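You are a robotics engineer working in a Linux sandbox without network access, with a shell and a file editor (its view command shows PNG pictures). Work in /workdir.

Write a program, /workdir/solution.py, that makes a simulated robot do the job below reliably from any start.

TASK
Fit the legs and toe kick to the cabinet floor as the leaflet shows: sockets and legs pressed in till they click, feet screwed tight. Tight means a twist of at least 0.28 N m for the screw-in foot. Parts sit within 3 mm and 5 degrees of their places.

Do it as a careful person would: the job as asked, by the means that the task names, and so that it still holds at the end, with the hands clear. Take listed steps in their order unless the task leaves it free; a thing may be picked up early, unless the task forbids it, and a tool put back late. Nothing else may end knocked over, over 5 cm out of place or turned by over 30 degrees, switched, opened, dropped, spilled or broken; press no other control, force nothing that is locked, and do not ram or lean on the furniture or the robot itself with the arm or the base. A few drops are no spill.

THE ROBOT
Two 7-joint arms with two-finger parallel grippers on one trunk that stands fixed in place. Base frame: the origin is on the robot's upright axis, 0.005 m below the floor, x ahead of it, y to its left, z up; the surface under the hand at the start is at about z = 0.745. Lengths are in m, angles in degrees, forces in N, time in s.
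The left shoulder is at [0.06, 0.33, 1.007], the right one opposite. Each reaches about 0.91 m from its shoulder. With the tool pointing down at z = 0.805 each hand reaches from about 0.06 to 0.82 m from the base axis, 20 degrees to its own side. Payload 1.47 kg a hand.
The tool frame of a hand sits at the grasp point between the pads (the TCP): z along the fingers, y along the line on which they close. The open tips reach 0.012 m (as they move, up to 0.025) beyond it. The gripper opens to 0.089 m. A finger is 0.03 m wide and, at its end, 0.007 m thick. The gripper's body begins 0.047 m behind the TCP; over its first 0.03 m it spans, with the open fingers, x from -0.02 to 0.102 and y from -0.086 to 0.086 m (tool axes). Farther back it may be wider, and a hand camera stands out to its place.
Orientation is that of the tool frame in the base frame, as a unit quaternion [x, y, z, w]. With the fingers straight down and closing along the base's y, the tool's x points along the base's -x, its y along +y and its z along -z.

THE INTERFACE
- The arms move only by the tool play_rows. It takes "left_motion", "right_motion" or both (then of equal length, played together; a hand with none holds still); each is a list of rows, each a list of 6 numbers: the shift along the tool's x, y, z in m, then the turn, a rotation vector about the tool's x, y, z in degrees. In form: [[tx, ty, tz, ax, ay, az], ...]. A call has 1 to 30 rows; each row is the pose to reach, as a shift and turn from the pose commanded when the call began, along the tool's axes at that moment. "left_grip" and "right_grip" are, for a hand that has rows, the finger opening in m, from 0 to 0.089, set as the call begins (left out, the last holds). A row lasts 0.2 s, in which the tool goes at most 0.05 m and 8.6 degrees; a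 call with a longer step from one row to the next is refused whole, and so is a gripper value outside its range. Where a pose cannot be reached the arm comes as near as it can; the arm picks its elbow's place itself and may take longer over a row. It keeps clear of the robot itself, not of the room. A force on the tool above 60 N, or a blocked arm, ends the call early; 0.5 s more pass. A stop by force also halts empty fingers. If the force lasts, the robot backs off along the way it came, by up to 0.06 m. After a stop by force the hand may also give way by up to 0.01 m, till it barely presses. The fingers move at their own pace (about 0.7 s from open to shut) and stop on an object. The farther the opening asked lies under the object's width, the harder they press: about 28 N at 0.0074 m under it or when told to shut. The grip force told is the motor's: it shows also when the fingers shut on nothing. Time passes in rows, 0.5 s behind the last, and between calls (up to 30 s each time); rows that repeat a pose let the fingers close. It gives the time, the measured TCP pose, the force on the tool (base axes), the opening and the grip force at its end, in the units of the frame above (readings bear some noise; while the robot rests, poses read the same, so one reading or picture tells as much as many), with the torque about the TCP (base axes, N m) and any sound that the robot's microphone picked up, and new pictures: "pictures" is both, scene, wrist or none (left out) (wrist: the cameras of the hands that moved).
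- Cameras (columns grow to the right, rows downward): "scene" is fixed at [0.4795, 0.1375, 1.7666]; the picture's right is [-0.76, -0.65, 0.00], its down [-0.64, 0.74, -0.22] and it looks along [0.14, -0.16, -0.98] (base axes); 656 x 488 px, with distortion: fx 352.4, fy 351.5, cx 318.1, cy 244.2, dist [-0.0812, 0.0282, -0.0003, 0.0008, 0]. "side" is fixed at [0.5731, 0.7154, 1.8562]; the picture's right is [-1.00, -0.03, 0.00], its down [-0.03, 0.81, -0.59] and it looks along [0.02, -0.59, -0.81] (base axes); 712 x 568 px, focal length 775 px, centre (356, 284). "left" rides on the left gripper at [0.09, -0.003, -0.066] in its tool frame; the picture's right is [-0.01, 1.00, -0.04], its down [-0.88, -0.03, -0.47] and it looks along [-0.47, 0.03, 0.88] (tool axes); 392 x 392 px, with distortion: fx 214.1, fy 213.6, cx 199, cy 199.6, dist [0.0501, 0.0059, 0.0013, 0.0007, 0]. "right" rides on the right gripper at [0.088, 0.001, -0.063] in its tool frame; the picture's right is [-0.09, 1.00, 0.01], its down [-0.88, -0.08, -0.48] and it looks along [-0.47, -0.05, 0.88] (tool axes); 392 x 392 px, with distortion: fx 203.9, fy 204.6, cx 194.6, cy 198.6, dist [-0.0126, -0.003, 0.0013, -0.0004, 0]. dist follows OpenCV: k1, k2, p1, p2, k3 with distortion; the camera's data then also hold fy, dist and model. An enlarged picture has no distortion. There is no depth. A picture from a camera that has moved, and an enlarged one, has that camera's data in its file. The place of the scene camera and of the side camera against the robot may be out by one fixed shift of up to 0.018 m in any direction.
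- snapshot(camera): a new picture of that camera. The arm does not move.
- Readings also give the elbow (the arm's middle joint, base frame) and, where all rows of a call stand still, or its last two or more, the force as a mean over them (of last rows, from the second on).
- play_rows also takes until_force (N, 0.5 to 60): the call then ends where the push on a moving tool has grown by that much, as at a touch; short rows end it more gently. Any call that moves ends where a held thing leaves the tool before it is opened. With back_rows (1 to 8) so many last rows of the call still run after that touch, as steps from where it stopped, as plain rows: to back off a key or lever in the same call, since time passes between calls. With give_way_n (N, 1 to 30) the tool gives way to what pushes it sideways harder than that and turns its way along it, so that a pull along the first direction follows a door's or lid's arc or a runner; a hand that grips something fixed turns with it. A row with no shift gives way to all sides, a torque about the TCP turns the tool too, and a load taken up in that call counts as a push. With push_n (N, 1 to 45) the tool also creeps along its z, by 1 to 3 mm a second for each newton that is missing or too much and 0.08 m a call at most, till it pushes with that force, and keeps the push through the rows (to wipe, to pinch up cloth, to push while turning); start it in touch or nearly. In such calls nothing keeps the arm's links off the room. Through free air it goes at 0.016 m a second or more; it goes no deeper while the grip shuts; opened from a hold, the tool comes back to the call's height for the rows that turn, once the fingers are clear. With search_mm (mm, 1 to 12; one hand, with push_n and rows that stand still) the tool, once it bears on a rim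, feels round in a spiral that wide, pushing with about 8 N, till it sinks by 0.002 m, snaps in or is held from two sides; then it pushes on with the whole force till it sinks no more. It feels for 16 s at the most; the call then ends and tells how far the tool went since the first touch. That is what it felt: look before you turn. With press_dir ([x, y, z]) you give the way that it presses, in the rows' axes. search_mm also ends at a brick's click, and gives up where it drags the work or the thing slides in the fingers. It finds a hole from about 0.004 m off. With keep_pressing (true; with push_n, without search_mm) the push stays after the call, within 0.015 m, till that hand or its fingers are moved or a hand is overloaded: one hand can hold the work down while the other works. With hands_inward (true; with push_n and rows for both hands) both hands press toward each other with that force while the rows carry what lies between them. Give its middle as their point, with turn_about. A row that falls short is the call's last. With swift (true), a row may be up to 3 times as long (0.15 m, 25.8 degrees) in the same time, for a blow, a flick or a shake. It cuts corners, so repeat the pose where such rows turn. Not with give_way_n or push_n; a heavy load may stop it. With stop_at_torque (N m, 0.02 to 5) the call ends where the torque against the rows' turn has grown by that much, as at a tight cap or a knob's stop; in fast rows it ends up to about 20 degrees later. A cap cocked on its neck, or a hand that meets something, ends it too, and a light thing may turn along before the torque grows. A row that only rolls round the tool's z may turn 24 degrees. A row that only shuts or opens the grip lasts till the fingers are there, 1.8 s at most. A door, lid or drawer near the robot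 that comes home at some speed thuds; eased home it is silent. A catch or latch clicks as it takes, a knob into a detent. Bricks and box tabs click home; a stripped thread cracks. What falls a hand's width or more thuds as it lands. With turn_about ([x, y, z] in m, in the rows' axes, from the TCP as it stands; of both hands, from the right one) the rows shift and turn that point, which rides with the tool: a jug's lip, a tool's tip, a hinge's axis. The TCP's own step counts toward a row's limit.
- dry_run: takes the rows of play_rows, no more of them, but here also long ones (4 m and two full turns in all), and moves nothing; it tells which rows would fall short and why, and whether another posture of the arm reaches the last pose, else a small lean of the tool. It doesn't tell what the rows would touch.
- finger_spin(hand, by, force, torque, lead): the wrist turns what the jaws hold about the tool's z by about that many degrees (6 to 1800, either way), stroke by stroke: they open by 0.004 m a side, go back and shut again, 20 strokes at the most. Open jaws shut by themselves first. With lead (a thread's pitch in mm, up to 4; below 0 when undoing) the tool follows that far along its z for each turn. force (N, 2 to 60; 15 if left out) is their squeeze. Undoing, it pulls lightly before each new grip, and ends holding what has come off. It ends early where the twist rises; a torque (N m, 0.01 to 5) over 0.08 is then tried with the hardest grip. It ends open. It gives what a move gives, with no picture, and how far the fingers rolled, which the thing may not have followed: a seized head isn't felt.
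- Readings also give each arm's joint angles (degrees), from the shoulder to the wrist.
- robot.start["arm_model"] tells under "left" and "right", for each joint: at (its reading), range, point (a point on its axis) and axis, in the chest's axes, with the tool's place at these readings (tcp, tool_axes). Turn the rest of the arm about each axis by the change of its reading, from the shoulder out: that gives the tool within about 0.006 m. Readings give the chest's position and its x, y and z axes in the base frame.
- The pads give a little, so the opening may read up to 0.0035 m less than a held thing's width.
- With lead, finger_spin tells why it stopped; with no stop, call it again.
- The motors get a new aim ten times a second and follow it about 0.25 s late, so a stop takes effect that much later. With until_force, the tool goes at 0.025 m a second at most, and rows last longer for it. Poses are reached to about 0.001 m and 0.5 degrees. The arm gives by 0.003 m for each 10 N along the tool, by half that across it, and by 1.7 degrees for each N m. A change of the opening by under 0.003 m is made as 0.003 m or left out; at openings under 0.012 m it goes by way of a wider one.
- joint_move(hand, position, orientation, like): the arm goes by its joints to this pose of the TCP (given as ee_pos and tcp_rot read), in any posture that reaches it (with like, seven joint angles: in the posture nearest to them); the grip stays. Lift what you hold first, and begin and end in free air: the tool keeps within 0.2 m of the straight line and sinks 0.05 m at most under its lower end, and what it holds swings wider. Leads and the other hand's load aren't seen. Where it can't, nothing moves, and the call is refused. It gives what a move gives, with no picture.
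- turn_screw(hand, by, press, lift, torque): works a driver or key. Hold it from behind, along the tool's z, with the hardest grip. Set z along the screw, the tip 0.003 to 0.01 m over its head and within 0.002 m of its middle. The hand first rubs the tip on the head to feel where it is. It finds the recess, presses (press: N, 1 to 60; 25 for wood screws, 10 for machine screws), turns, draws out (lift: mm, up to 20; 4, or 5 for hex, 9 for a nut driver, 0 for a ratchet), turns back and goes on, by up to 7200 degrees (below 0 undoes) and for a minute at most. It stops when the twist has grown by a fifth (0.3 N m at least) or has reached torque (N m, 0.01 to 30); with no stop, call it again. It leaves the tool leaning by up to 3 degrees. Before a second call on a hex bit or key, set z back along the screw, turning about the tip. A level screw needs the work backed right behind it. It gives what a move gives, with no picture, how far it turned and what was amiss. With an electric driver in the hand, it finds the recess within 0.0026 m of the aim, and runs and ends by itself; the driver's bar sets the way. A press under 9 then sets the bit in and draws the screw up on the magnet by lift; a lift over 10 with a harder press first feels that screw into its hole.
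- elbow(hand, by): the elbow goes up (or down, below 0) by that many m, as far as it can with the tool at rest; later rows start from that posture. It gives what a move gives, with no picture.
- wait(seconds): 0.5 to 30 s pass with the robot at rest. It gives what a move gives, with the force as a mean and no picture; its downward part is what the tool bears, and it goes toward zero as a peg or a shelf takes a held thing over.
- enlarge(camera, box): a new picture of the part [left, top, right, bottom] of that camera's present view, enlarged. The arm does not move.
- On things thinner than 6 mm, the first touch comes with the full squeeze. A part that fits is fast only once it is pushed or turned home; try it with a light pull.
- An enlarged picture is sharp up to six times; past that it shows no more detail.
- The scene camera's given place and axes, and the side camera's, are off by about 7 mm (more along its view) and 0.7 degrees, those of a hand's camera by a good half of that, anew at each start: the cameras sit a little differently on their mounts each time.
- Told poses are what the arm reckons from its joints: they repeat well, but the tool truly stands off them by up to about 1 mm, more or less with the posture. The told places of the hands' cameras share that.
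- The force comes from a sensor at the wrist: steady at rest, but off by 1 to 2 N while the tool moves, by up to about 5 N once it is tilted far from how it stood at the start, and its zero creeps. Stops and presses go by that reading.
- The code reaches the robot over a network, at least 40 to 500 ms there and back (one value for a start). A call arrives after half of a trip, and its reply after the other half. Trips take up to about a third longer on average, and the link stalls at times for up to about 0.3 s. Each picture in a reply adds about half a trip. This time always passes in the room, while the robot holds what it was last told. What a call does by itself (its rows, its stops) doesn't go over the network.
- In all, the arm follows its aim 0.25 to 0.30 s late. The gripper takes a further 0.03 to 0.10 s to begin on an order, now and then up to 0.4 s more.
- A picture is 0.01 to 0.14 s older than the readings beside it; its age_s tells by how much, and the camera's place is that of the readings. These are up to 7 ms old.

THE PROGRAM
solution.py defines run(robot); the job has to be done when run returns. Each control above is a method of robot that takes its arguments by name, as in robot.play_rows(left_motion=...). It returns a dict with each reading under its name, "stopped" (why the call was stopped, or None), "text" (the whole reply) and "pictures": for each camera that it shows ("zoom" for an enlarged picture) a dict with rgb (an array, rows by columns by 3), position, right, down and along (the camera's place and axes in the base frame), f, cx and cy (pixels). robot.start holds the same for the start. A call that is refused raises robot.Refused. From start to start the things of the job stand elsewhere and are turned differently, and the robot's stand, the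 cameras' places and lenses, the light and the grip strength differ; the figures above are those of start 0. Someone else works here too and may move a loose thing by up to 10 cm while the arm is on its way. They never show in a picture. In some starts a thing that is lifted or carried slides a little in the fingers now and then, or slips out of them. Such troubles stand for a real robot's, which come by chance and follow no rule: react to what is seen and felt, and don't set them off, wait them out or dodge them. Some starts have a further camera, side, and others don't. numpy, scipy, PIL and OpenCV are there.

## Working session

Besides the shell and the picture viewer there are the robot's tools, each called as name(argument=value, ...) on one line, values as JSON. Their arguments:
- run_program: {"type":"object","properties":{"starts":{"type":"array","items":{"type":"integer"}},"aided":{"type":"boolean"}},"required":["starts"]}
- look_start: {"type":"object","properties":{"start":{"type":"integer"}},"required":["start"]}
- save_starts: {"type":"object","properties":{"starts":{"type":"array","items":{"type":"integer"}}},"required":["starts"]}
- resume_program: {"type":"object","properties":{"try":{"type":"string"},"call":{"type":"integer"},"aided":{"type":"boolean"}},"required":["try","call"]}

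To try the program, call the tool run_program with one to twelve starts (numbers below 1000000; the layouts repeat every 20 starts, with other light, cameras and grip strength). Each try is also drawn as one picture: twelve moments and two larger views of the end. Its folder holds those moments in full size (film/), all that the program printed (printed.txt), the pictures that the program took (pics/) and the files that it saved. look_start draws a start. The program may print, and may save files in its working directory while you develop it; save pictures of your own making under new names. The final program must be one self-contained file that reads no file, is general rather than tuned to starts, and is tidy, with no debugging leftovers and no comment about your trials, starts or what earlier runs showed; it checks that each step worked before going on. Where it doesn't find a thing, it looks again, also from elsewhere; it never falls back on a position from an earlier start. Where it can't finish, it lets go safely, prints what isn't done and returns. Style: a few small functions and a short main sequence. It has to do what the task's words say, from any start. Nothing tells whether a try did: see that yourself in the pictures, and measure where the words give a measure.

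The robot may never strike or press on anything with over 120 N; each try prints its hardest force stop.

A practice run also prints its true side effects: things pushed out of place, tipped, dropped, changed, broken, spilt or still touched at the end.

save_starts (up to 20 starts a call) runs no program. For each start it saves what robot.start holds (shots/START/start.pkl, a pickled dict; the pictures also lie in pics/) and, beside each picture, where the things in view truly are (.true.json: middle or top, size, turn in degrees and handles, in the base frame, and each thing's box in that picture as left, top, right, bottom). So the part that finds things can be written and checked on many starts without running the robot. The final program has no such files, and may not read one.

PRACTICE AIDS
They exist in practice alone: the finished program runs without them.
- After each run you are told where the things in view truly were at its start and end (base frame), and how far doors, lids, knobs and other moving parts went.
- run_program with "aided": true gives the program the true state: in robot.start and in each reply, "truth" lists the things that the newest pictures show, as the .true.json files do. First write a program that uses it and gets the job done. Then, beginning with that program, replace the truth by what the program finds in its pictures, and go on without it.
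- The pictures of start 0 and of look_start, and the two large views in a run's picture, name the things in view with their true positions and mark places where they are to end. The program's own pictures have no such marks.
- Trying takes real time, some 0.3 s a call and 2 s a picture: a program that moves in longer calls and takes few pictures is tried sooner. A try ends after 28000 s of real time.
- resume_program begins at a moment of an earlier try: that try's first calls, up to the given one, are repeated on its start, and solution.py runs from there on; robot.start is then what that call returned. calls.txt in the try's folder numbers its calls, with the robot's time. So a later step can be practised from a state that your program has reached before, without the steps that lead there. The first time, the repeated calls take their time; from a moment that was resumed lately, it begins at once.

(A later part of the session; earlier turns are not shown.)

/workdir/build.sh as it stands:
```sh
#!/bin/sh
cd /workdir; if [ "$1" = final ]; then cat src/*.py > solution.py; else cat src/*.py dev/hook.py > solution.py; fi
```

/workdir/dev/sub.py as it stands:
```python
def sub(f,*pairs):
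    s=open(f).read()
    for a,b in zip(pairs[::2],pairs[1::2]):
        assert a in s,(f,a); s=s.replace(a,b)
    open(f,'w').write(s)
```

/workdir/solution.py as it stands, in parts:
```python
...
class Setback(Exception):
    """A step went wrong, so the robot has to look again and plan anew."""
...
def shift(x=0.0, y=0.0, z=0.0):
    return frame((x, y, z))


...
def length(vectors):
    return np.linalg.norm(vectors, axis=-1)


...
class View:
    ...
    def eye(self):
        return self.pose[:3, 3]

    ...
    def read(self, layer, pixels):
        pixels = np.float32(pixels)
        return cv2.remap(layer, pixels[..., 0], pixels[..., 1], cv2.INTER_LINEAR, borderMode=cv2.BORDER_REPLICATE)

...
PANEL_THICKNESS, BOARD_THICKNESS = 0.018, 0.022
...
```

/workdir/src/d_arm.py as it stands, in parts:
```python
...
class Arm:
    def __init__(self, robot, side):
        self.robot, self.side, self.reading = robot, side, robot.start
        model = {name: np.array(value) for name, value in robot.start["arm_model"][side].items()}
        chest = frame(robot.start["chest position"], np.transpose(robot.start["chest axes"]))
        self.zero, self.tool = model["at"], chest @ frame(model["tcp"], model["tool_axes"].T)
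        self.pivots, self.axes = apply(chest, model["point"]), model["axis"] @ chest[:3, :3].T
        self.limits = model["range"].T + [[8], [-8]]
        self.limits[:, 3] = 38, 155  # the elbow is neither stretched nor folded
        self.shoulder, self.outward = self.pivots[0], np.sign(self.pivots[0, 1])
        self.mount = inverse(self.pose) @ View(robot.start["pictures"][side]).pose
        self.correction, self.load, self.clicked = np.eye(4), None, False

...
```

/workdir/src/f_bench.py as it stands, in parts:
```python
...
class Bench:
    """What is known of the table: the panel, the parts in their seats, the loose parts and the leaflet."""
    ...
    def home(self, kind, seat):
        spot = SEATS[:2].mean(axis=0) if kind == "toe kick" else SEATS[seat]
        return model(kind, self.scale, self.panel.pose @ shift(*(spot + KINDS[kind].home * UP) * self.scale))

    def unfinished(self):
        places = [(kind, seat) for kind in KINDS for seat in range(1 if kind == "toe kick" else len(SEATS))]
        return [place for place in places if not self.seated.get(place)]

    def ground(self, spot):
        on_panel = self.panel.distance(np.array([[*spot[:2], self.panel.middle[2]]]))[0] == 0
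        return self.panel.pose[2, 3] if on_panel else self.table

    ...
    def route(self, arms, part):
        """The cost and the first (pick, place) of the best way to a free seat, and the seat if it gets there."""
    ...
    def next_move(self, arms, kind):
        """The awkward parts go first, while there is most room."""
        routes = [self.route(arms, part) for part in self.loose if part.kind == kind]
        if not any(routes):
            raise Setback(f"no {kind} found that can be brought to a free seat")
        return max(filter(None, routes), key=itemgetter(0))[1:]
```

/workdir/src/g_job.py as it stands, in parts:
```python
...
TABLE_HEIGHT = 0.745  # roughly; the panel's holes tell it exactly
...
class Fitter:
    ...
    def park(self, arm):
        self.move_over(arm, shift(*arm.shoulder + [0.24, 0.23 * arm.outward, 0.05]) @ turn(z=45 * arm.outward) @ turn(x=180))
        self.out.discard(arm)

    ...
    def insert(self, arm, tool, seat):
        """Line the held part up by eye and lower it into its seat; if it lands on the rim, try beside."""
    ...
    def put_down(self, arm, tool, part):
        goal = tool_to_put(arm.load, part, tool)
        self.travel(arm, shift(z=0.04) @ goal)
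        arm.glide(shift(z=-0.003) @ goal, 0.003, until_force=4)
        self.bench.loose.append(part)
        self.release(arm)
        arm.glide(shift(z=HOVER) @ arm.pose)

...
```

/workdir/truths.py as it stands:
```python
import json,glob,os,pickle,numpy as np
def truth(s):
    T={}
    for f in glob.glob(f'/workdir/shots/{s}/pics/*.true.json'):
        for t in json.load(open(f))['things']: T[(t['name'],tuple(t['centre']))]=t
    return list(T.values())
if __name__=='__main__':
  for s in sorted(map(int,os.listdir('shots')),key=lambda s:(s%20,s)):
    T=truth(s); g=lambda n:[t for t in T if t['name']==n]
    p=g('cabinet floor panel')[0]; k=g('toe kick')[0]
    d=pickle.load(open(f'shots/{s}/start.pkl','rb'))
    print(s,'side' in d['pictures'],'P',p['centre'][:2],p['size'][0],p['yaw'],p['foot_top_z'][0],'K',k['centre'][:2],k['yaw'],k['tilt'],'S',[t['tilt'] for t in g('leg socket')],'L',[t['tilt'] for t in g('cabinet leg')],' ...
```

```bash
cd /workdir && cat src/f_bench.py src/g_job.py
```

```text
# ---------------------------------------------------------------- what is where, and how to get at it

HOVER = 0.06
Option = namedtuple("Option", "cost arm tool part")


class Bench:
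    """What is known of the table: the panel, the parts in their seats, the loose parts and the leaflet."""

    def __init__(self, pose, scale):
        self.panel, self.scale = model("panel", scale, pose), scale
        self.seated = {}  # (kind, seat number): whether that part is fast
        self.loose, self.leaflet = [], np.zeros(GRID.shape[:2])

    @property
    def table(self):
        return self.panel.pose[2, 3] - PANEL_THICKNESS * self.scale

    @property
    def fitted(self):
        return [self.home(*place) for place in self.seated]

    def home(self, kind, seat):
        spot = SEATS[:2].mean(axis=0) if kind == "toe kick" else SEATS[seat]
        return model(kind, self.scale, self.panel.pose @ shift(*(spot + KINDS[kind].home * UP) * self.scale))

    def unfinished(self):
        places = [(kind, seat) for kind in KINDS for seat in range(1 if kind == "toe kick" else len(SEATS))]
        return [place for place in places if not self.seated.get(place)]

    def ground(self, spot):
        on_panel = self.panel.distance(np.array([[*spot[:2], self.panel.middle[2]]]))[0] == 0
        return self.panel.pose[2, 3] if on_panel else self.table

    def opening(self, kind):
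        return KINDS[kind].width * self.scale + 0.013

    def chart(self, margin, without=None):
        """The height of the highest thing within the margin of each cell."""
        heights = self.table + self.leaflet
        for thing in [self.panel, *self.fitted, *self.loose]:
            for solid in thing.solids if thing is not without else ():
                corners, footprint = apply(thing.pose, solid.corners), np.zeros(heights.shape)
                cv2.fillConvexPoly(footprint, cv2.convexHull(np.int32(cell_of(corners)[::-1]).T), corners[:, 2].max())
                heights = np.maximum(heights, footprint)
        return cv2.dilate(heights, disc(margin))

    def clearance(self, chart, arm, joints, points):
        """For each row of joint angles, how high the wrist and these points of the tool stay above all things."""
        tools, wrists, _ = arm.forward(joints)
        body = np.hstack([points @ tools[:, :3, :3].transpose(0, 2, 1) + tools[:, None, :3, 3],
                          wrists[:, None] + rod(0.06, (-0.055, 0)).points])
        heights = chart[cell_of(body)]
        bulky = np.r_[points[:, 2] < -0.045, np.ones(body.shape[1] - len(points), bool)]
        heights[:, bulky] = np.maximum(heights[:, bulky], self.table + BOARD_THICKNESS * self.scale) + 0.005
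        return (body[..., 2] - heights).min(axis=1)

    def costs(self, arm, tools, opening, without=None):
        """How awkward each tool pose is; infinite where it is out of reach or the hand would hit something."""
        tools = np.array(tools)
        joints, reached = arm.solve(tools)
        above, reached_above = arm.solve(shift(z=HOVER) @ tools, joints)
        tight, roomy = (self.clearance(self.chart(margin, without), arm, joints, hand(np.eye(4), opening).points) > 0
                        for margin in (0.003, 0.012))
        slack = np.minimum(joints - arm.limits[0], arm.limits[1] - joints)
        costs = np.degrees(np.arccos(np.clip(-tools[:, 2, 2], -1, 1))) ** 2 / 40 + 40 * ~roomy
        costs += np.maximum(20 - slack, 0).sum(axis=1) + np.abs(above - joints).max(axis=1) / 2
        return np.where(reached & reached_above & tight, costs + np.abs(joints[:, 6]) / 20, np.inf)

    def tool_for(self, part, grasp):
        """The tool pose for a grasp, moved up if the fingertips would touch the ground."""
        tool = part.pose @ grasp
        tips = hand(tool, self.opening(part.kind))
        missing = self.ground(part.middle) + 0.004 - replace(tips, solids=tips.solids[:8]).bottom
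        upward = tool[2, :3] * [1, 0, 1]
        return tool @ shift(*upward * max(missing, 0) / (upward @ upward))

    def options(self, arms, part, without):
        """The best way to hold the part at its pose, for each arm and grasp that can."""
        ways, best = [], {}
        for (number, (grasp, cost)), spin in product(enumerate(grasps(part.kind, self.scale)), KINDS[part.kind].spins):
            exact = part.pose @ turn(z=spin) @ grasp
            if angle(exact[:3, 2], -UP) < 57:
                tool = self.tool_for(part, turn(z=spin) @ grasp)
                if tool[2, 3] - exact[2, 3] < 0.0145:
                    ways.append((number, cost + 150 * abs(tool[2, 1]), tool))
        for arm in arms if ways else ():
            costs = self.costs(arm, [tool for *_, tool in ways], self.opening(part.kind), without)
            for (number, extra, tool), cost in zip(ways, costs + 30 * length(part.middle - arm.shoulder)):
                if cost + extra < best.get((arm, number), [np.inf])[0]:
                    best[arm, number] = Option(cost + extra, arm, tool, part)
        return best

    def spare_places(self, part):
        """Poses in which the part can be put down to take it anew: where it is, or on a free part of the panel."""
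        spots = [part.middle] if part.bottom < self.table + 0.002 and part.tilt > 8 else []
        spots += [*apply(self.panel.pose, np.outer([-0.02, 0.08, -0.075], [0, self.scale, 0]))]
        tilts = {"leg": (0, 90), "socket": (0,), "foot": (0,)}.get(part.kind, ())
        chart = self.chart(0.006, part)
        for spot, tilt in product(spots, tilts):
            for heading in range(0, 360, 30 if tilt else 360 if part.kind != "socket" else 90):
                pose = self.panel.pose @ turn(z=heading) @ turn(y=tilt)
                placed = resting(part.at(pose), spot[:2], self.ground(spot))
                if chart[cell_of(placed.points)].max() < placed.bottom + 0.001:
                    yield placed

    def route(self, arms, part):
        """The cost and the first (pick, place) of the best way to a free seat, and the seat if it gets there."""
        def moves(picks, places):
            return [(picks[key].cost + places[key].cost, picks[key], places[key]) for key in picks if key in places]

        picks = self.options(arms, part, part)
        seats = {seat: self.options(arms, self.home(kind, seat), part)
                 for kind, seat in self.unfinished() if kind == part.kind}
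        routes = [(*move, seat) for seat, places in seats.items() for move in moves(picks, places)]
        if picks and not routes:
            for spare in self.spare_places(part):
                stops = self.options(arms, spare, part)
                onward = [cost for places in seats.values() for cost, *_ in moves(stops, places)]
                routes += [(cost + min(onward), *move, None) for cost, *move in moves(picks, stops) if onward]
        return min(routes, key=itemgetter(0), default=None)

    def next_move(self, arms, kind):
        """The awkward parts go first, while there is most room."""
        routes = [self.route(arms, part) for part in self.loose if part.kind == kind]
        if not any(routes):
            raise Setback(f"no {kind} found that can be brought to a free seat")
        return max(filter(None, routes), key=itemgetter(0))[1:]


# ---------------------------------------------------------------- the steps

TABLE_HEIGHT = 0.745  # roughly; the panel's holes tell it exactly
PITCH = 0.004
TIGHT = 0.4  # N m


class Fitter:
    def __init__(self, robot):
        self.arms = [Arm(robot, side) for side in ("right", "left")]
        self.bench, self.out = Bench(shift(0.45, 0, TABLE_HEIGHT + PANEL_THICKNESS), 1), set(self.arms)
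        self.calibrated = False

    def travel(self, arm, pose):
        """With the other arm out of the way, rise as far as needed, swing over and come down to the pose."""
        for other in self.out - {arm}:
            self.park(other)
        self.out.add(arm)
        self.move_over(arm, pose)

    def park(self, arm):
        self.move_over(arm, shift(*arm.shoulder + [0.24, 0.23 * arm.outward, 0.05]) @ turn(z=45 * arm.outward) @ turn(x=180))
        self.out.discard(arm)

    def move_over(self, arm, pose):
        chart = self.bench.chart(0.015)
        points = np.vstack([thing.points for thing in (hand(np.eye(4), arm.opening), arm.load) if thing])
        for level in self.bench.table + np.arange(0.06, 0.36, 0.02):
            start, end = (shift(z=max(level - tool[2, 3], 0)) @ tool for tool in (arm.pose, pose))
            path = np.linspace(arm.solve([start], arm["joint angles"])[0][0], arm.solve([end])[0][0], 40)
            if self.bench.clearance(chart, arm, path, points).min() > 0.015:
                break
        first, last = arm.forward(path[[0, -1]])[0]
        stopped = level > arm.pose[2, 3] + 0.002 and arm.glide(first, 0.045)
        if stopped or arm.swing(last, path[-1]) or (level > pose[2, 3] and arm.glide(pose, 0.045)):
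            raise Setback("the arm was stopped on its way: " + arm.reading["stopped"])

    def look_at(self, arm, target, *stance):
        self.travel(arm, arm.aim(target, *stance))
        return arm.look()

    def look_around(self, arm):
        stances = (0.2, 0.08, 0, 28), (0.2, 0.33, 0, 28), (0.05, 0.4, 70, 10), (-0.05, 0.27, -100, 10), (0, 0, -55, 30)
        return [self.look_at(arm, self.bench.panel.middle + [x, y * arm.outward, 0], 0.35, roll * arm.outward, lean)
                for x, y, roll, lean in stances]

    def calibrate_cameras(self):
        """Find the bare panel and calibrate both hand cameras on it. Returns the views taken."""
        level = self.bench.panel.pose[2, 3]
        tries = (find_panel(self.look_at(self.arms[y > 0], np.array([x, y, level]), 0.4), level)
                 for x, y in product((0.45, 0.6), (0, 0.15, -0.15)))
        guess = next(filter(None, tries), None)
        if not guess:
            raise Setback("the panel is not to be seen")
        self.bench, stances = Bench(*guess), ((0.27, -120, 0), (0.24, -30, 35), (0.24, 55, 35), (0.27, 120, 0))
        sessions = [self.look_around(arm) + [self.look_at(arm, guess[0][:3, 3], distance, roll * arm.outward, lean)
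                                             for distance, roll, lean in stances] for arm in self.arms]
        pose, scale, corrections = calibrate(sessions, *guess)
        for arm, views, arm.correction in zip(self.arms, sessions, corrections):
            for view in views:
                view.pose = view.pose @ arm.correction
        self.bench, self.calibrated = Bench(pose, scale), True
        return sum(sessions, [])

    def survey(self):
        """Find the panel, the leaflet and all loose parts."""
        views = sum(map(self.look_around, self.arms), []) if self.calibrated else self.calibrate_cameras()
        bench = self.bench
        bench.panel = find_white(views, bench.panel, range(-30, 31, 2))
        self.track_panel(best_views(views, bench.panel.middle), (0.008, 0.005, 0.003))
        wide = sheets(views, bench.panel)
        behind = wide & (GRID[..., 0] > bench.panel.middle[0] + 0.1)
        bench.leaflet = behind * np.minimum(0.02 + 0.8 * CELL * np.cumsum(behind, axis=0), 0.15)
        found, wide = [], cv2.dilate(np.uint8(wide), disc(0.01))
        if ("toe kick", 0) not in bench.seated:
            found.append(find_toe_kick(views, bench.scale, bench.table + BOARD_THICKNESS * bench.scale))
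        known = bench.fitted + [part for part, share in found if share > 0.45]
        for spot in blobs(from_above(views, "grey", bench.table + 0.031 * bench.scale), 0.15):
            if not wide[cell_of(spot)]:
                found.append(identify(views, spot, bench.scale, bench.ground(spot), known))
        bench.loose = []
        for part, share in sorted(found, key=itemgetter(1), reverse=True):
            if share > 0.45 and all(other.distance(part.middle[None]) > 0.005 for other in bench.loose + bench.fitted):
                bench.loose.append(squared_up(part))
        for part in bench.loose:
            if part.kind == "leg" and part.tilt > 45:
                self.find_open_end(part)

    def find_open_end(self, leg):
        arm = min(self.arms, key=lambda arm: length(leg.middle - arm.shoulder))
        tools = [shift(*leg.middle) @ tilt @ shift(*-leg.middle) @ arm.aim(leg.middle, 0.25, roll)
                 for tilt in (turn(*leg.pose[:3, 1] * side) for side in (-38, 38)) for roll in range(-150, 151, 30)]
        costs = self.bench.costs(arm, tools, arm.opening)
        wrists = np.array(tools) @ [0, 0, -0.25, 1]
        self.travel(arm, tools[np.argmin(np.minimum(costs, 1e3) + length(wrists[:, :3] - arm.shoulder))])
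        view = arm.look()
        leg.pose = fit([view], [leg], [0.004, 0.004, 0, 0, 0, 4])[0].pose
        if shows_bore(view, leg) != ((view.eye - leg.middle) @ leg.pose[:3, 2] > 0):
            leg.pose = squared_up(leg.at(leg.pose @ shift(z=2 * leg.solids[0].half[2]) @ turn(y=180))).pose

    def track_panel(self, views, reaches=(0.005, 0.003, 0.002, 0.001), others=()):
        bench = self.bench
        panel, share = fit(views, [bench.panel, *bench.fitted], [0.002, 0.002, 0, 0, 0, 0.7], others=others,
                           above=bench.panel.pose[2, 3] - 0.001, reaches=reaches)
        if share < 0.35:
            raise Setback("the panel is not where it was")
        bench.panel = panel

    def pick(self, arm, tool, part):
        bench, rules = self.bench, KINDS[part.kind]
        arm.grip(bench.opening(part.kind))
        self.travel(arm, shift(z=HOVER) @ tool)
        rocking = 2 * (8 < part.tilt < 80)
        seen, share = fit([arm.look()], [part], [0.005, 0.005, 0.0002, rocking, rocking, 4], above=nest_level(part),
                          others=[other for other in bench.loose + bench.fitted if other is not part],
                          reaches=(0.009, 0.006, 0.004, 0.002))
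        if share < 0.4:
            raise Setback(f"the {part.kind} is not where it was")
        tool = bench.tool_for(seen, inverse(part.pose) @ tool)
        if arm.glide(shift(z=0.04) @ tool) or arm.glide(tool, 0.004, until_force=6) and arm.pose[2, 3] > tool[2, 3] + 0.003:
            raise Setback(f"the fingers met something above the {part.kind}")
        arm.grip(0)
        arm.load = between_fingers(seen.at(inverse(arm.pose) @ seen.pose))
        bench.loose.remove(part)
        self.check_grip(arm)
        arm.glide(shift(z=HOVER) @ arm.pose, 0.015)
        self.check_grip(arm)

    def check_grip(self, arm):
        if abs(arm.opening - KINDS[arm.load.kind].width * self.bench.scale) > 0.004:
            raise Setback(f"the {arm.load.kind} is not properly in the hand")

    def track_load(self, arm, view):
        held, share = fit([view], [arm.load.at(arm.pose @ arm.load.pose)], [0.001, 0.0003, 0.0003, 0.2, 1, 1.5],
                          arm.pose[:3, :3], self.bench.fitted, reaches=(0.005, 0.003, 0.002, 0.001))
        if share < 0.3:
            raise Setback(f"the {held.kind} has shifted in the hand")
        arm.load = held.at(inverse(arm.pose) @ held.pose)
        return held

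    def insert(self, arm, tool, seat):
        """Line the held part up by eye and lower it into its seat; if it lands on the rim, try beside."""
        bench, kind = self.bench, arm.load.kind
        rules = KINDS[kind]
        entry = rules.entry * bench.scale
        self.travel(arm, shift(z=entry + 0.02) @ tool_to_put(arm.load, bench.home(kind, seat), tool))
        for offset in 0.001 * np.array([(0, 0), (0, 0), (1, 0), (-1, 0), (0, 1), (0, -1), (2, 0), (-2, 0)]):
            self.check_grip(arm)
            view = arm.look()
            self.track_panel([view], others=[self.track_load(arm, view)])
            goal = tool_to_put(arm.load, bench.home(kind, seat), tool)
            goal[:2, 3] += offset @ [np.cross(goal[:3, 1], -UP)[:2], goal[:2, 1]]
            arm.glide(shift(z=entry + 0.007) @ goal, 0.01)
            arm.glide(shift(z=entry + 0.003) @ goal)
            arm.glide(goal, 0.002, until_force=11)
            self.check_grip(arm)
            print("   gap", kind, seat, ((arm.pose - goal)[:3, 3] * 1e3).round(1), arm["ft_force"])
            if arm.pose[2, 3] - goal[2, 3] < rules.lodged * bench.scale:
                bench.seated[kind, seat] = kind == "toe kick"
                return self.release(arm)
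            arm.glide(shift(z=entry + 0.012) @ goal, 0.01)
        raise Setback(f"the {kind} does not go into its seat")

    def put_down(self, arm, tool, part):
        goal = tool_to_put(arm.load, part, tool)
        self.travel(arm, shift(z=0.04) @ goal)
        arm.glide(shift(z=-0.003) @ goal, 0.003, until_force=4)
        self.bench.loose.append(part)
        self.release(arm)
        arm.glide(shift(z=HOVER) @ arm.pose)

    def release(self, arm):
        arm.grip(self.bench.opening(arm.load.kind))
        arm.load = None

    def reach_over(self, part, tip_height, opening, headings):
        """Bring a hand straight over a seated part, with the tips at this height on it. Returns the arm."""
        bench = self.bench

        def tool(heading):
            return part.pose @ shift(z=tip_height + fingertip(max(opening - 0.013, 0))) @ turn(z=heading) @ turn(x=180)

        tools = [tool(heading) for heading in headings]
        choices = [(cost + length(as_row(inverse(arm.pose) @ pose) * [300, 300, 300, 0.5, 0.5, 0.5]), arm, pose)
                   for arm in self.arms for pose, cost in zip(tools, bench.costs(arm, shift(z=0.03) @ tools, opening))]
        _, arm, pose = min(choices, key=itemgetter(0))
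        row = as_row(inverse(arm.pose) @ pose)
        if opening and length(row[:2]) < 0.005 and length(row[3:]) < 10:
            arm.glide(pose)
            return arm
        for other in self.out:
            other.glide(shift(z=0.045) @ other.pose)
        arm.grip(opening)
        self.travel(arm, shift(z=0.04) @ pose)
        before = bench.panel.pose
        self.track_panel([arm.look()], others=[part.at(shift(z=0.005) @ part.pose)] * (part.kind == "foot"))
        pose = bench.panel.pose @ inverse(before) @ pose
        arm.glide(shift(z=0.025 if opening else 0.006) @ pose)
        arm.glide(pose, 0.003, until_force=4)
        if arm.pose[2, 3] > pose[2, 3] + 0.005:
            raise Setback(f"the {part.kind} stands too high in its seat")
        return arm

    def press_home(self, part):
        """Push until the part clicks: a socket held by its cup, a leg under the closed fingertips."""
        scale = self.bench.scale
        if part.kind == "socket":
            arm = self.reach_over(part, 0.009 * scale, self.bench.opening("socket"), (0, 180))
            arm.grip(0)
        else:
            arm = self.reach_over(part, 0.078 * scale, 0, range(0, 360, 15))
        for force in (44, 53):
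            arm.press(force)
            if any(other.clicked for other in self.arms):
                break
        if part.kind == "socket":
            arm.grip(self.bench.opening("socket"))
        arm.glide(shift(z=0.04) @ arm.pose)
        if not any(other.clicked for other in self.arms):
            raise Setback(f"the {part.kind} did not click")

    def screw_tight(self, part):
        opening = self.bench.opening("foot")
        arm = self.reach_over(part, 0.0345 * self.bench.scale, opening, range(0, 360, 15))
        for _ in range(6):
            arm.regrip(opening, -160 - arm.roll)
            stroke = np.outer(np.arange(1, 31) * 10.5, [0, 0, PITCH * self.bench.scale / 360, 0, 0, 1])
            stopped = arm.play(stroke, stop_at_torque=0.12)
            print("   stroke", round(arm.roll), arm["ft_force"], arm["moment"][2], arm.opening)
            if stopped:
                break
        if arm.roll > 90:
            arm.regrip(opening, -90)
        arm.play(np.zeros((4, 6)), push_n=20, keep_pressing=True)
        for _ in range(12):
            arm.play(np.outer(np.arange(1, 5), [0, 0, 0, 0, 0, 1]), push_n=20, keep_pressing=True)
            torque = arm["moment"][2]
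            print("   tighten", torque, arm["ft_force"], round((arm.pose[2, 3] - fingertip(arm.opening) - part.pose[2, 3]) * 1e3, 1))
            if torque > TIGHT:
                break
        arm.grip(opening)
        arm.glide(shift(z=0.04) @ arm.pose)
        if torque <= TIGHT:
            raise Setback("the foot did not get tight")

    def fit_next(self):
        bench, (kind, _) = self.bench, self.bench.unfinished()[0]
        while all(bench.seated.values()) and ("toe kick", 0) not in bench.seated or all(bench.seated.values()) and kind == "foot":
            pick, place, seat = bench.next_move(self.arms, kind)
            for arm in self.arms:
                arm.clicked = False
            self.pick(pick.arm, pick.tool, pick.part)
            if seat is None:
                self.put_down(place.arm, place.tool, place.part)
            else:
                self.insert(place.arm, place.tool, seat)
        for place, fast in bench.seated.items():
            if not fast:
                (self.screw_tight if kind == "foot" else self.press_home)(bench.home(*place))
                bench.seated[place] = True

    def let_go(self):
        """Lower whatever a hand still holds until it bears, release it and withdraw."""
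        for arm in self.out:
            if arm.load and arm.opening > 0.008:
                arm.glide(shift(z=self.bench.table - arm.load.at(arm.pose @ arm.load.pose).bottom) @ arm.pose,
                          0.005, until_force=4)
            arm.load = None
            arm.grip(min(arm.opening + 0.013, OPEN))
            arm.glide(shift(z=HOVER) @ arm.pose)
            arm.grip(OPEN)


def between_fingers(part):
    """A part's pose in the tool frame once the pads have centred it and turned it flat between them."""
    axis = part.pose[:3, 1 if part.kind == "toe kick" else 2]
    wanted = axis * ([0, 1, 0] if part.kind == "toe kick" else [1, 0, 1])
    twist = np.degrees(np.cross(axis, wanted / length(wanted)))
    return part.at(shift(*part.middle * [1, 0, 1]) @ turn(*twist) @ shift(*-part.middle) @ part.pose)


def tool_to_put(load, part, like):
    """The tool pose that puts the load at the part's pose; of equal ones, that which is turned most like `like`."""
    spins = KINDS[part.kind].spins
    tools = [part.pose @ turn(z=spin) @ inverse(load.pose) for spin in (spins if len(spins) <= 2 else range(360))]
    return max(tools, key=lambda tool: np.sum(tool[:3, :3] * like[:3, :3]))


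def run(robot):
    fitter = Fitter(robot)
    for _ in range(4):
        try:
            fitter.let_go()
            fitter.survey()
            while fitter.bench.unfinished():
                fitter.fit_next()
            break
        except (Setback, robot.Refused) as trouble:
            print("Looking again:", trouble)
    fitter.let_go()
    for arm in list(fitter.out):
        fitter.park(arm)
    print("Not done:", fitter.bench.unfinished())
```

```bash
cd /workdir && cat dev/hook.py dev/rec.py dev/sub.py dev/off.py
```

```text
# ======== dev hook
import pickle as _pk, time as _time, traceback as _tb
np.set_printoptions(precision=4, suppress=True, linewidth=170)
class _Rec:
    def __init__(s, robot):
        s._r = robot; s.Refused = robot.Refused; s.start = robot.start; s._f = open('rec.pkl', 'wb'); s.n = 0; s.t = 0; s.truth = robot.start.get('truth'); s._put('start', {}, robot.start)
    def _put(s, name, k, r):
        if isinstance(r, dict):
            s.t = r.get('time_s', s.t); s.truth = r.get('truth') or s.truth
            r = {**r, 'pictures': {c: {**p, 'rgb': cv2.imencode('.png', p['rgb'])[1]} for c, p in (r.get('pictures') or {}).items()}}
        _pk.dump((name, k, r), s._f); s._f.flush()
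    def __getattr__(s, name):
        def f(**k):
            s.n += 1
            try: r = getattr(s._r, name)(**k)
            except s.Refused as e:
                s._put(name, k, str(e)); print('REFUSED', s.n, name, e); raise
            s._put(name, k, r)
            if 'out of reach' in r['text']: print('OUT OF REACH', s.n)
            if r.get('heard'): print('   heard', s.n, r['heard'])
            return r
        return f
def _wrap(cls, name, after):
    f = getattr(cls, name)
    def g(*a, **k):
        r = f(*a, **k); after(r, *a); return r
    setattr(cls, name, g)
_wrap(Fitter, 'survey', lambda r, s: print(f'[{_R.n}] survey s={s.bench.scale:.4f}', s.bench.panel.middle, *sorted(f'{p.kind[0]}{p.tilt:.0f}({p.middle[0]*1e3:.0f},{p.middle[1]*1e3:.0f},{(p.bottom-s.bench.table)*1e3:.0f})' for p in s.bench.loose)))
_wrap(Bench, 'next_move', lambda r, *a: print(f'[{_R.n} t={_R.t:.0f}]', r[0].arm.side, r[0].part.kind, r[0].part.middle[:2], '->', r[2], 'tilts', *[round(angle(o.tool[:3, 2], -UP)) for o in r[:2]]))
_fit = fit
def fit(views, things, slack, axes=np.eye(3), *a, **k):
    import sys
    r = _fit(views, things, slack, axes, *a, **k); who = sys._getframe(1).f_code.co_name
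    if who in ('pick', 'track_load', 'track_panel', 'find_open_end'):
        d = np.r_[(r[0].middle - things[0].middle) @ axes * 1e3, as_row(r[0].pose @ inverse(things[0].pose))[3:] @ axes]
        print(f'   {_R.n} {who} {r[1]:.2f}', *[f'{x:.1f}' for x in d])
        if hasattr(type(_R), 'replay'): _R.fits.append((_R.n, who, views, things, r[0], a[0] if a else k.get('others', ())))
    return r
_log = open('log.txt', 'w'); _print = print
def print(*a, **k):
    _print(*a, **k, file=_log, flush=True)
    if str(a[0])[:1].isupper() or a[0] == 'calls': _print(f'[{_R.n}]', ' '.join(map(str, a))[-600:] if 'Traceback' in str(a[0]) else ' '.join(map(str, a))[:150])
_run = run
def run(robot):
    global _R
    _R = robot if hasattr(type(robot), 'replay') else _Rec(robot); t = _time.time()
    try: _run(_R)
    except Exception: print(_tb.format_exc())
    print('calls', _R.n, 'sim', _R.t, 'real', round(_time.time() - t), 'cpu', round(_time.process_time()))
import pickle,glob,sys,time,cv2,numpy as np
def records(start):
    f=open(sorted(glob.glob(f'/workdir/runs/*_start{start}/rec.pkl'))[-1],'rb'); out=[]
    while True:
        try: n,k,r=pickle.load(f)
        except EOFError: return out
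        if isinstance(r,dict):
            for p in r['pictures'].values(): p['rgb']=cv2.imdecode(p['rgb'],1)
        out.append((n,k,r))
def start_of(run): return int(glob.glob(f'/workdir/runs/{run:03d}_*')[0].split('start')[1])
def sheet(ims,n=4,out='v/a.png',scale=1):
    ims=[np.dstack([i]*3) if i.ndim==2 else i for i in ims]; h=max(i.shape[0] for i in ims); w=max(i.shape[1] for i in ims)
    ims=[np.pad(np.uint8(i),((0,h-i.shape[0]),(0,w-i.shape[1]),(0,0))) for i in ims]
    while len(ims)%n: ims.append(ims[0]*0)
    cv2.imwrite(out,cv2.resize(np.vstack([np.hstack(ims[i:i+n]) for i in range(0,len(ims),n)]),None,fx=scale,fy=scale,interpolation=cv2.INTER_AREA))
def label(im,t):
    im=np.ascontiguousarray(im); cv2.putText(im,str(t),(4,22),0,0.7,(0,255,255),2); return im
if __name__=='__main__':
    a=[float(x) for x in sys.argv[1:]]+[0,1e9,6,0.6][len(sys.argv)-2:]
    sheet([label(np.uint8(255*(p['rgb'][...,::-1]/255)**0.75),i) for i,(n,k,r) in enumerate(records(int(a[0]))) if i and a[1]<=i<=a[2] and isinstance(r,dict) for p in r['pictures'].values()],int(a[3]),scale=a[4])
def sub(f,*pairs):
    s=open(f).read()
    for a,b in zip(pairs[::2],pairs[1::2]):
        assert a in s,(f,a); s=s.replace(a,b)
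    open(f,'w').write(s)
import sys,glob; sys.path[:0]=['dev','.']
from rec import *
from truths import truth
open('/tmp/sol.py','w').write(_s:=''.join(open(f).read() for f in sorted(glob.glob('src/*.py')))); exec(compile(_s,'/tmp/sol.py','exec'))
np.set_printoptions(precision=4,suppress=True,linewidth=170)
ST=[34,21,23,22,26,29,31,33,36,20]
def shots(s,C={}):
    out=[]; last={}
    for i,(n,k,r) in enumerate(records(s)):
        if not isinstance(r,dict): continue
        if n in('snapshot','enlarge'):
            h=k['camera']; T=frame(last[h+'_ee_pos'],Rotation.from_quat(last[h+'_tcp_rot']).as_matrix())
            v=View(r['pictures'][h if n=='snapshot' else 'zoom'],C.get(h,np.eye(4)),Thing('f',hand(T,last[h+'_grip_width']).solids[:10],T)); v.side=h; v.n=i; v.tool=T; out.append(v)
        else: last.update(r)
    return out
def draw(v,things,others=(),k=2,box=None):
    im=cv2.resize(np.clip(255*(v.rgb[...,::-1]/255)**0.6,0,255).astype(np.uint8),None,fx=k,fy=k)
    for t in things:
        p,o,w=outline(v,t if isinstance(t,list) else [t],v.blinds(others))
        for u in v.project(p): cv2.circle(im,tuple(np.int32((u+.5)*k*8-4)),5,(0,255,0),-1,cv2.LINE_AA,3)
    return im
def crop(v,things,others=(),r=0.07,size=260,at=None):
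    first=things[0][0] if isinstance(things[0],list) else things[0]; m=first.middle if at is None else at
    c=v.project(m); R=r*v.focal[0]/((m-v.eye)@v.pose[:3,2]); k=size/2/R
    im=cv2.warpAffine(np.clip(255*(v.rgb[...,::-1]/255)**0.6,0,255).astype(np.uint8),np.array([[k,0,size/2-k*c[0]],[0,k,size/2-k*c[1]]]),(size,size))
    for t in things:
        p,o,w=outline(v,t if isinstance(t,list) else [t],v.blinds(others))
        for u in v.project(p): cv2.circle(im,tuple(np.int32(((u-c)*k+size/2)*8)),5,(0,255,0),-1,cv2.LINE_AA,3)
    return im
def calibrated(s,n=(9,17)):
    V=shots(s); g=find_panel(V[0],0.76); P,sc,C=calibrate([V[:n[0]],V[n[0]:n[1]]],*g)
    return shots(s,dict(zip([V[0].side,V[n[0]].side],C))),model('panel',sc,P),sc
if __name__=='__main__':
    for s in ST:
        V,p,sc=calibrated(s); t=[t for t in truth(s) if 'panel' in t['name']][0]; print(s,round((p.middle[2]-t['centre'][2])*1e3,1),round(sc*266.6-t['size'][0]*1e3,1),end=' | ')
```

View /workdir/start0/pics/000_side.png

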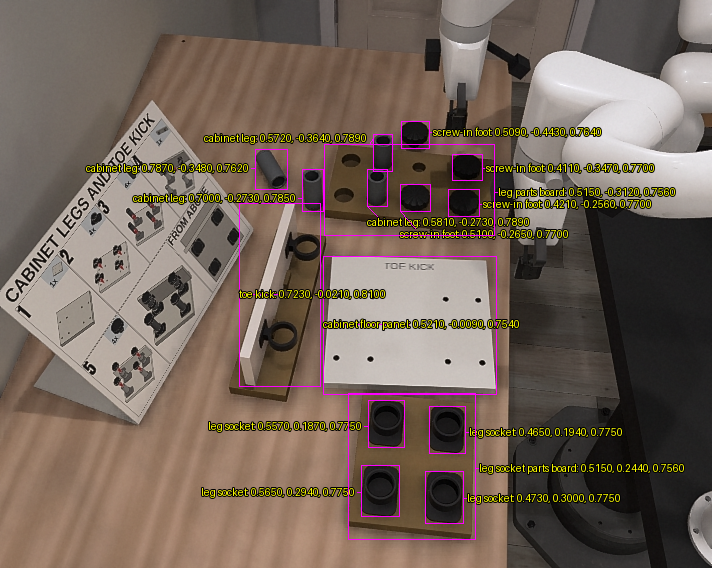

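```bash
cd /workdir && cat dev/t4.py dev/t2.py truths.py && nproc && free -g && ls runs | tail -20 && du -sh runs && df -h . | tail -1
```

```text
from off import *
def world(s,rng):
    T=truth(s); g=lambda n:[t for t in T if t['name']==n]; p=g('cabinet floor panel')[0]; sc=p['size'][0]/0.2666
    B=Bench(shift(*p['centre'][:2],p['foot_top_z'][1])@turn(z=p['yaw']),sc)
    for n,k in(('leg socket','socket'),('cabinet leg','leg'),('toe kick','toe kick'),('screw-in foot','foot')):
        for t in g(n):
            yaw=t['yaw']+(rng.uniform(0,360) if k in('leg','foot') else 0); m=model(k,sc,turn(z=yaw)@turn(x=t['tilt'])); P=m.points; c=(P.max(0)+P.min(0))/2
            if k=='toe kick': c=apply(m.pose,np.array([0,0.0132,0.042])*sc)
            B.loose.append(squared_up(m.at(shift(*(t['centre']-c))@m.pose)))
    class R: start=pickle.load(open(f'shots/{s}/start.pkl','rb'))
    return B,[Arm(R,h) for h in('left','right')]
if __name__=='__main__':
  for s in range(int(sys.argv[1]),int(sys.argv[2])):
    B,arms=world(s,np.random.default_rng(s)); t0=time.time(); out=[]; n=0
    while B.unfinished() and n<22:
        kind=B.unfinished()[0][0]; n+=1
        try: pick,place,seat=B.next_move(arms,kind)
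        except Setback: out.append('FAIL-'+kind); B.seated[B.unfinished()[0]]=True; continue
        B.loose.remove(pick.part); a,b=(angle(o.tool[:3,2],-UP) for o in(pick,place))
        out.append(f"{kind[0]}{pick.arm.side[0].upper()}{'~' if seat is None else seat}"+(f"({a:.0f},{b:.0f};{pick.cost+place.cost:.0f})" if a+b>3 else ''))
        if seat is None: B.loose.append(place.part)
        else: B.seated[kind,seat]=True
    print(s,*out,round(time.time()-t0),'s',flush=True)
from off import *
ims=[]
for s in map(int,sys.argv[1:]):
    V,p,sc=calibrated(s); table=p.pose[2,3]-0.018*sc; t0=time.time()
    T=[t for t in truth(s) if t['name'] in('leg socket','cabinet leg','screw-in foot')]
    print('==',s,end=' '); K,sh=find_white(V,model('toe kick',sc,shift(z=table+0.022*sc))); P,s2=find_white(V,p); print('%.2f panel %.2f'%(sh,s2),(as_row(inverse(p.pose)@P.pose)[[0,1,5]]*[1e3,1e3,1]).round(1),end=' '); k=[t for t in truth(s) if t['name']=='toe kick'][0]
    if K: print('kick',((apply(K.pose,np.array([0,0.0132,0.042])*sc)-k['centre'])*1e3).round(),round(np.degrees(np.arctan2(K.pose[1,0],K.pose[0,0]))-k['yaw'],1))
    wide=cv2.dilate(np.uint8(sheets(V,p)),disc(0.01))
    S=[x for x in blobs(from_above(V,'grey',table+0.031*sc),0.15) if not wide[cell_of(x)] and K.distance(np.array([[*x,table+0.07]]))[0]>0.005]; F=[]; G={}
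    for spot in S:
        sh,f=identify(V,spot,sc,table,[K]); t=min(T,key=lambda t:length(t['centre'][:2]-spot)); d=length(t['centre'][:2]-spot)
        if d>0.035: F.append(round(sh,2)); continue
        t['f']=1; n={'leg socket':'s','cabinet leg':'l','screw-in foot':'f'}[t['name']]; G.setdefault(n+str(round(t['tilt'])),[]).append('%.0f/%.0f/%.0f'%(sh*100,f.tilt-t['tilt'],(f.points[:,2].min()-table)*1e3))
        if n!=f.kind[0] or abs(f.tilt-t['tilt'])>6 or length(f.middle[:2]-t['centre'][:2])>0.012 or sh<0.5: ims+=[crop(v,[f],[K],size=200) for v in (best_views(V,f.middle)*4)[:4]]; G[n+str(round(t['tilt']))][-1]+='!'
    print('  ',' '.join(k+':'+','.join(v) for k,v in G.items()),'| miss',[t['name'] for t in T if 'f' not in t],'false',len(F),max(F+[0]),round(time.time()-t0),'s')
if ims: sheet(ims,8,f'v/{sys.argv[1]}.png')
import json,glob,os,pickle,numpy as np
def truth(s):
    T={}
    for f in glob.glob(f'/workdir/shots/{s}/pics/*.true.json'):
        for t in json.load(open(f))['things']: T[(t['name'],tuple(t['centre']))]=t
    return list(T.values())
if __name__=='__main__':
  for s in sorted(map(int,os.listdir('shots')),key=lambda s:(s%20,s)):
    T=truth(s); g=lambda n:[t for t in T if t['name']==n]
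    p=g('cabinet floor panel')[0]; k=g('toe kick')[0]
    d=pickle.load(open(f'shots/{s}/start.pkl','rb'))
    print(s,'side' in d['pictures'],'P',p['centre'][:2],p['size'][0],p['yaw'],p['foot_top_z'][0],'K',k['centre'][:2],k['yaw'],k['tilt'],'S',[t['tilt'] for t in g('leg socket')],'L',[t['tilt'] for t in g('cabinet leg')],'F',[t['tilt'] for t in g('screw-in foot')])
2
               total        used        free      shared  buff/cache   available
Mem:               3           0           3           0           0           3
Swap:              0           0           0
006_start0
007_start0
008_start0
009_start0
010_start0
011_start0
012_start0
013_start0
014_start21
014_start34
015_start21
015_start23
015_start34
016_start20
016_start22
016_start26
016_start29
016_start31
016_start33
016_start36
276M	runs
/dev/vda        252G  2.0G   80G   3% /
```

```bash
cd /workdir && cat > /tmp/p.py <<'E'
import sys; sys.path.insert(0,'dev')
from sub import sub
sub('src/f_bench.py','''        """The awkward parts go first, while there is most room."""
        routes = [self.route(arms, part) for part in self.loose if part.kind == kind]
        if not any(routes):
            raise Setback(f"no {kind} found that can be brought to a free seat")
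        return max(filter(None, routes), key=itemgetter(0))[1:]
''','''        """What lies on the panel goes first. Of the legs, the awkward ones go while there is most room."""
        parts = [part for part in self.loose if part.kind == kind]
        for group in [part for part in parts if self.ground(part.middle) > self.table], parts:
            routes = list(filter(None, (self.route(arms, part) for part in group)))
            if routes:
                return (max if kind == "leg" else min)(routes, key=itemgetter(0))[1:]
        raise Setback(f"no {kind} found that can be brought to a free seat")
''','costs + 30 * length(part.middle - arm.shoulder)','costs + 30 * length(part.middle - arm.shoulder) + 8 * arm.parked')
sub('src/d_arm.py','self.correction, self.load, self.clicked = np.eye(4), None, False','self.correction, self.load, self.clicked, self.parked = np.eye(4), None, False, False')
sub('src/g_job.py','self.bench, self.out = Bench(shift(0.45, 0, TABLE_HEIGHT + PANEL_THICKNESS), 1), set(self.arms)\n        self.calibrated = False\n',
'''self.bench, self.calibrated = Bench(shift(0.45, 0, TABLE_HEIGHT + PANEL_THICKNESS), 1), False

    @property
    def out(self):
        return [arm for arm in self.arms if not arm.parked]
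''','''        for other in self.out - {arm}:
            self.park(other)
        self.out.add(arm)
''','''        for other in self.out:
            if other is not arm:
                self.park(other)
        arm.parked = False
''','self.out.discard(arm)','arm.parked = True','for arm in list(fitter.out)','for arm in fitter.out',
'''        bench, (kind, _) = self.bench, self.bench.unfinished()[0]
        while all(bench.seated.values()) and ("toe kick", 0) not in bench.seated or all(bench.seated.values()) and kind == "foot":
            pick, place, seat = bench.next_move(self.arms, kind)
            for arm in self.arms:
                arm.clicked = False
            self.pick(pick.arm, pick.tool, pick.part)
            if seat is None:
                self.put_down(place.arm, place.tool, place.part)
            else:
                self.insert(place.arm, place.tool, seat)
        for place, fast in bench.seated.items():
            if not fast:
                (self.screw_tight if kind == "foot" else self.press_home)(bench.home(*place))
                bench.seated[place] = True
''','''        """Make fast what sits loose in a seat, or else move the next part."""
        bench, (kind, _) = self.bench, self.bench.unfinished()[0]
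        for place, fast in bench.seated.items():
            if not fast:
                (self.screw_tight if kind == "foot" else self.press_home)(bench.home(*place))
                bench.seated[place] = True
                return
        pick, place, seat = bench.next_move(self.arms, kind)
        for arm in self.arms:
            arm.clicked = False
        self.pick(pick.arm, pick.tool, pick.part)
        if seat is None:
            self.put_down(place.arm, place.tool, place.part)
        else:
            self.insert(place.arm, place.tool, seat)
''','for _ in range(4):\n        try:','for _ in range(ROUNDS):\n        try:','TIGHT = 0.4  # N m','TIGHT = 0.4  # N m\nROUNDS = 4')
open('dev/hook.py','a').write('ROUNDS = 1\n')
E
python3 /tmp/p.py && ./build.sh && python3 -c "import ast;ast.parse(open('solution.py').read())" && (timeout 500 python3 dev/t4.py 0 3 & timeout 500 python3 dev/t4.py 3 6; wait)
```

```text
3 sL3 sL0 sR2 sL1 lR~ lL2(52,38;186) lR3(47,45;239) lR1 lR0 tL0 fR1 fL0 fR2 fR3(15,15;72) 24 s
0 sL3 sR1 sL2 sL0 lR~(15,15;139) lL3(52,38;189) lR1 lR0 lR2 tR0(30,30;139) fR1 fR3 fL2 fR0 24 s
1 sR0 sL1 sR3(15,15;79) sR2(25,0;133) lR1(45,45;205) lR3(52,38;204) lR0(52,38;198) lL2 tL0 fL1 fL2 fL0 fR3(15,15;71) 17 s
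4 sR2 sR1 sL3 sR0(15,15;79) lR~ lL2(52,38;186) lR3(52,38;190) lR1(52,38;191) lR0 tL0 fR1 fL0 fR2 fL3(15,15;74) 22 s
2 sR2 sR0 sR1 sL3 lR3(47,45;293) lR1(47,45;259) lL2(45,45;239) lL0(52,38;206) tR0 fL3 fR2 fL1(15,15;76) fL0(39,15;108) 16 s
5 sL2 sL3 sL0 sL1 lR~(15,15;172) lL2(52,38;188) lR3(52,38;188) lR1 lR0 tR0(30,30;140) fR2 fR1 fR3 fR0 22 s
```

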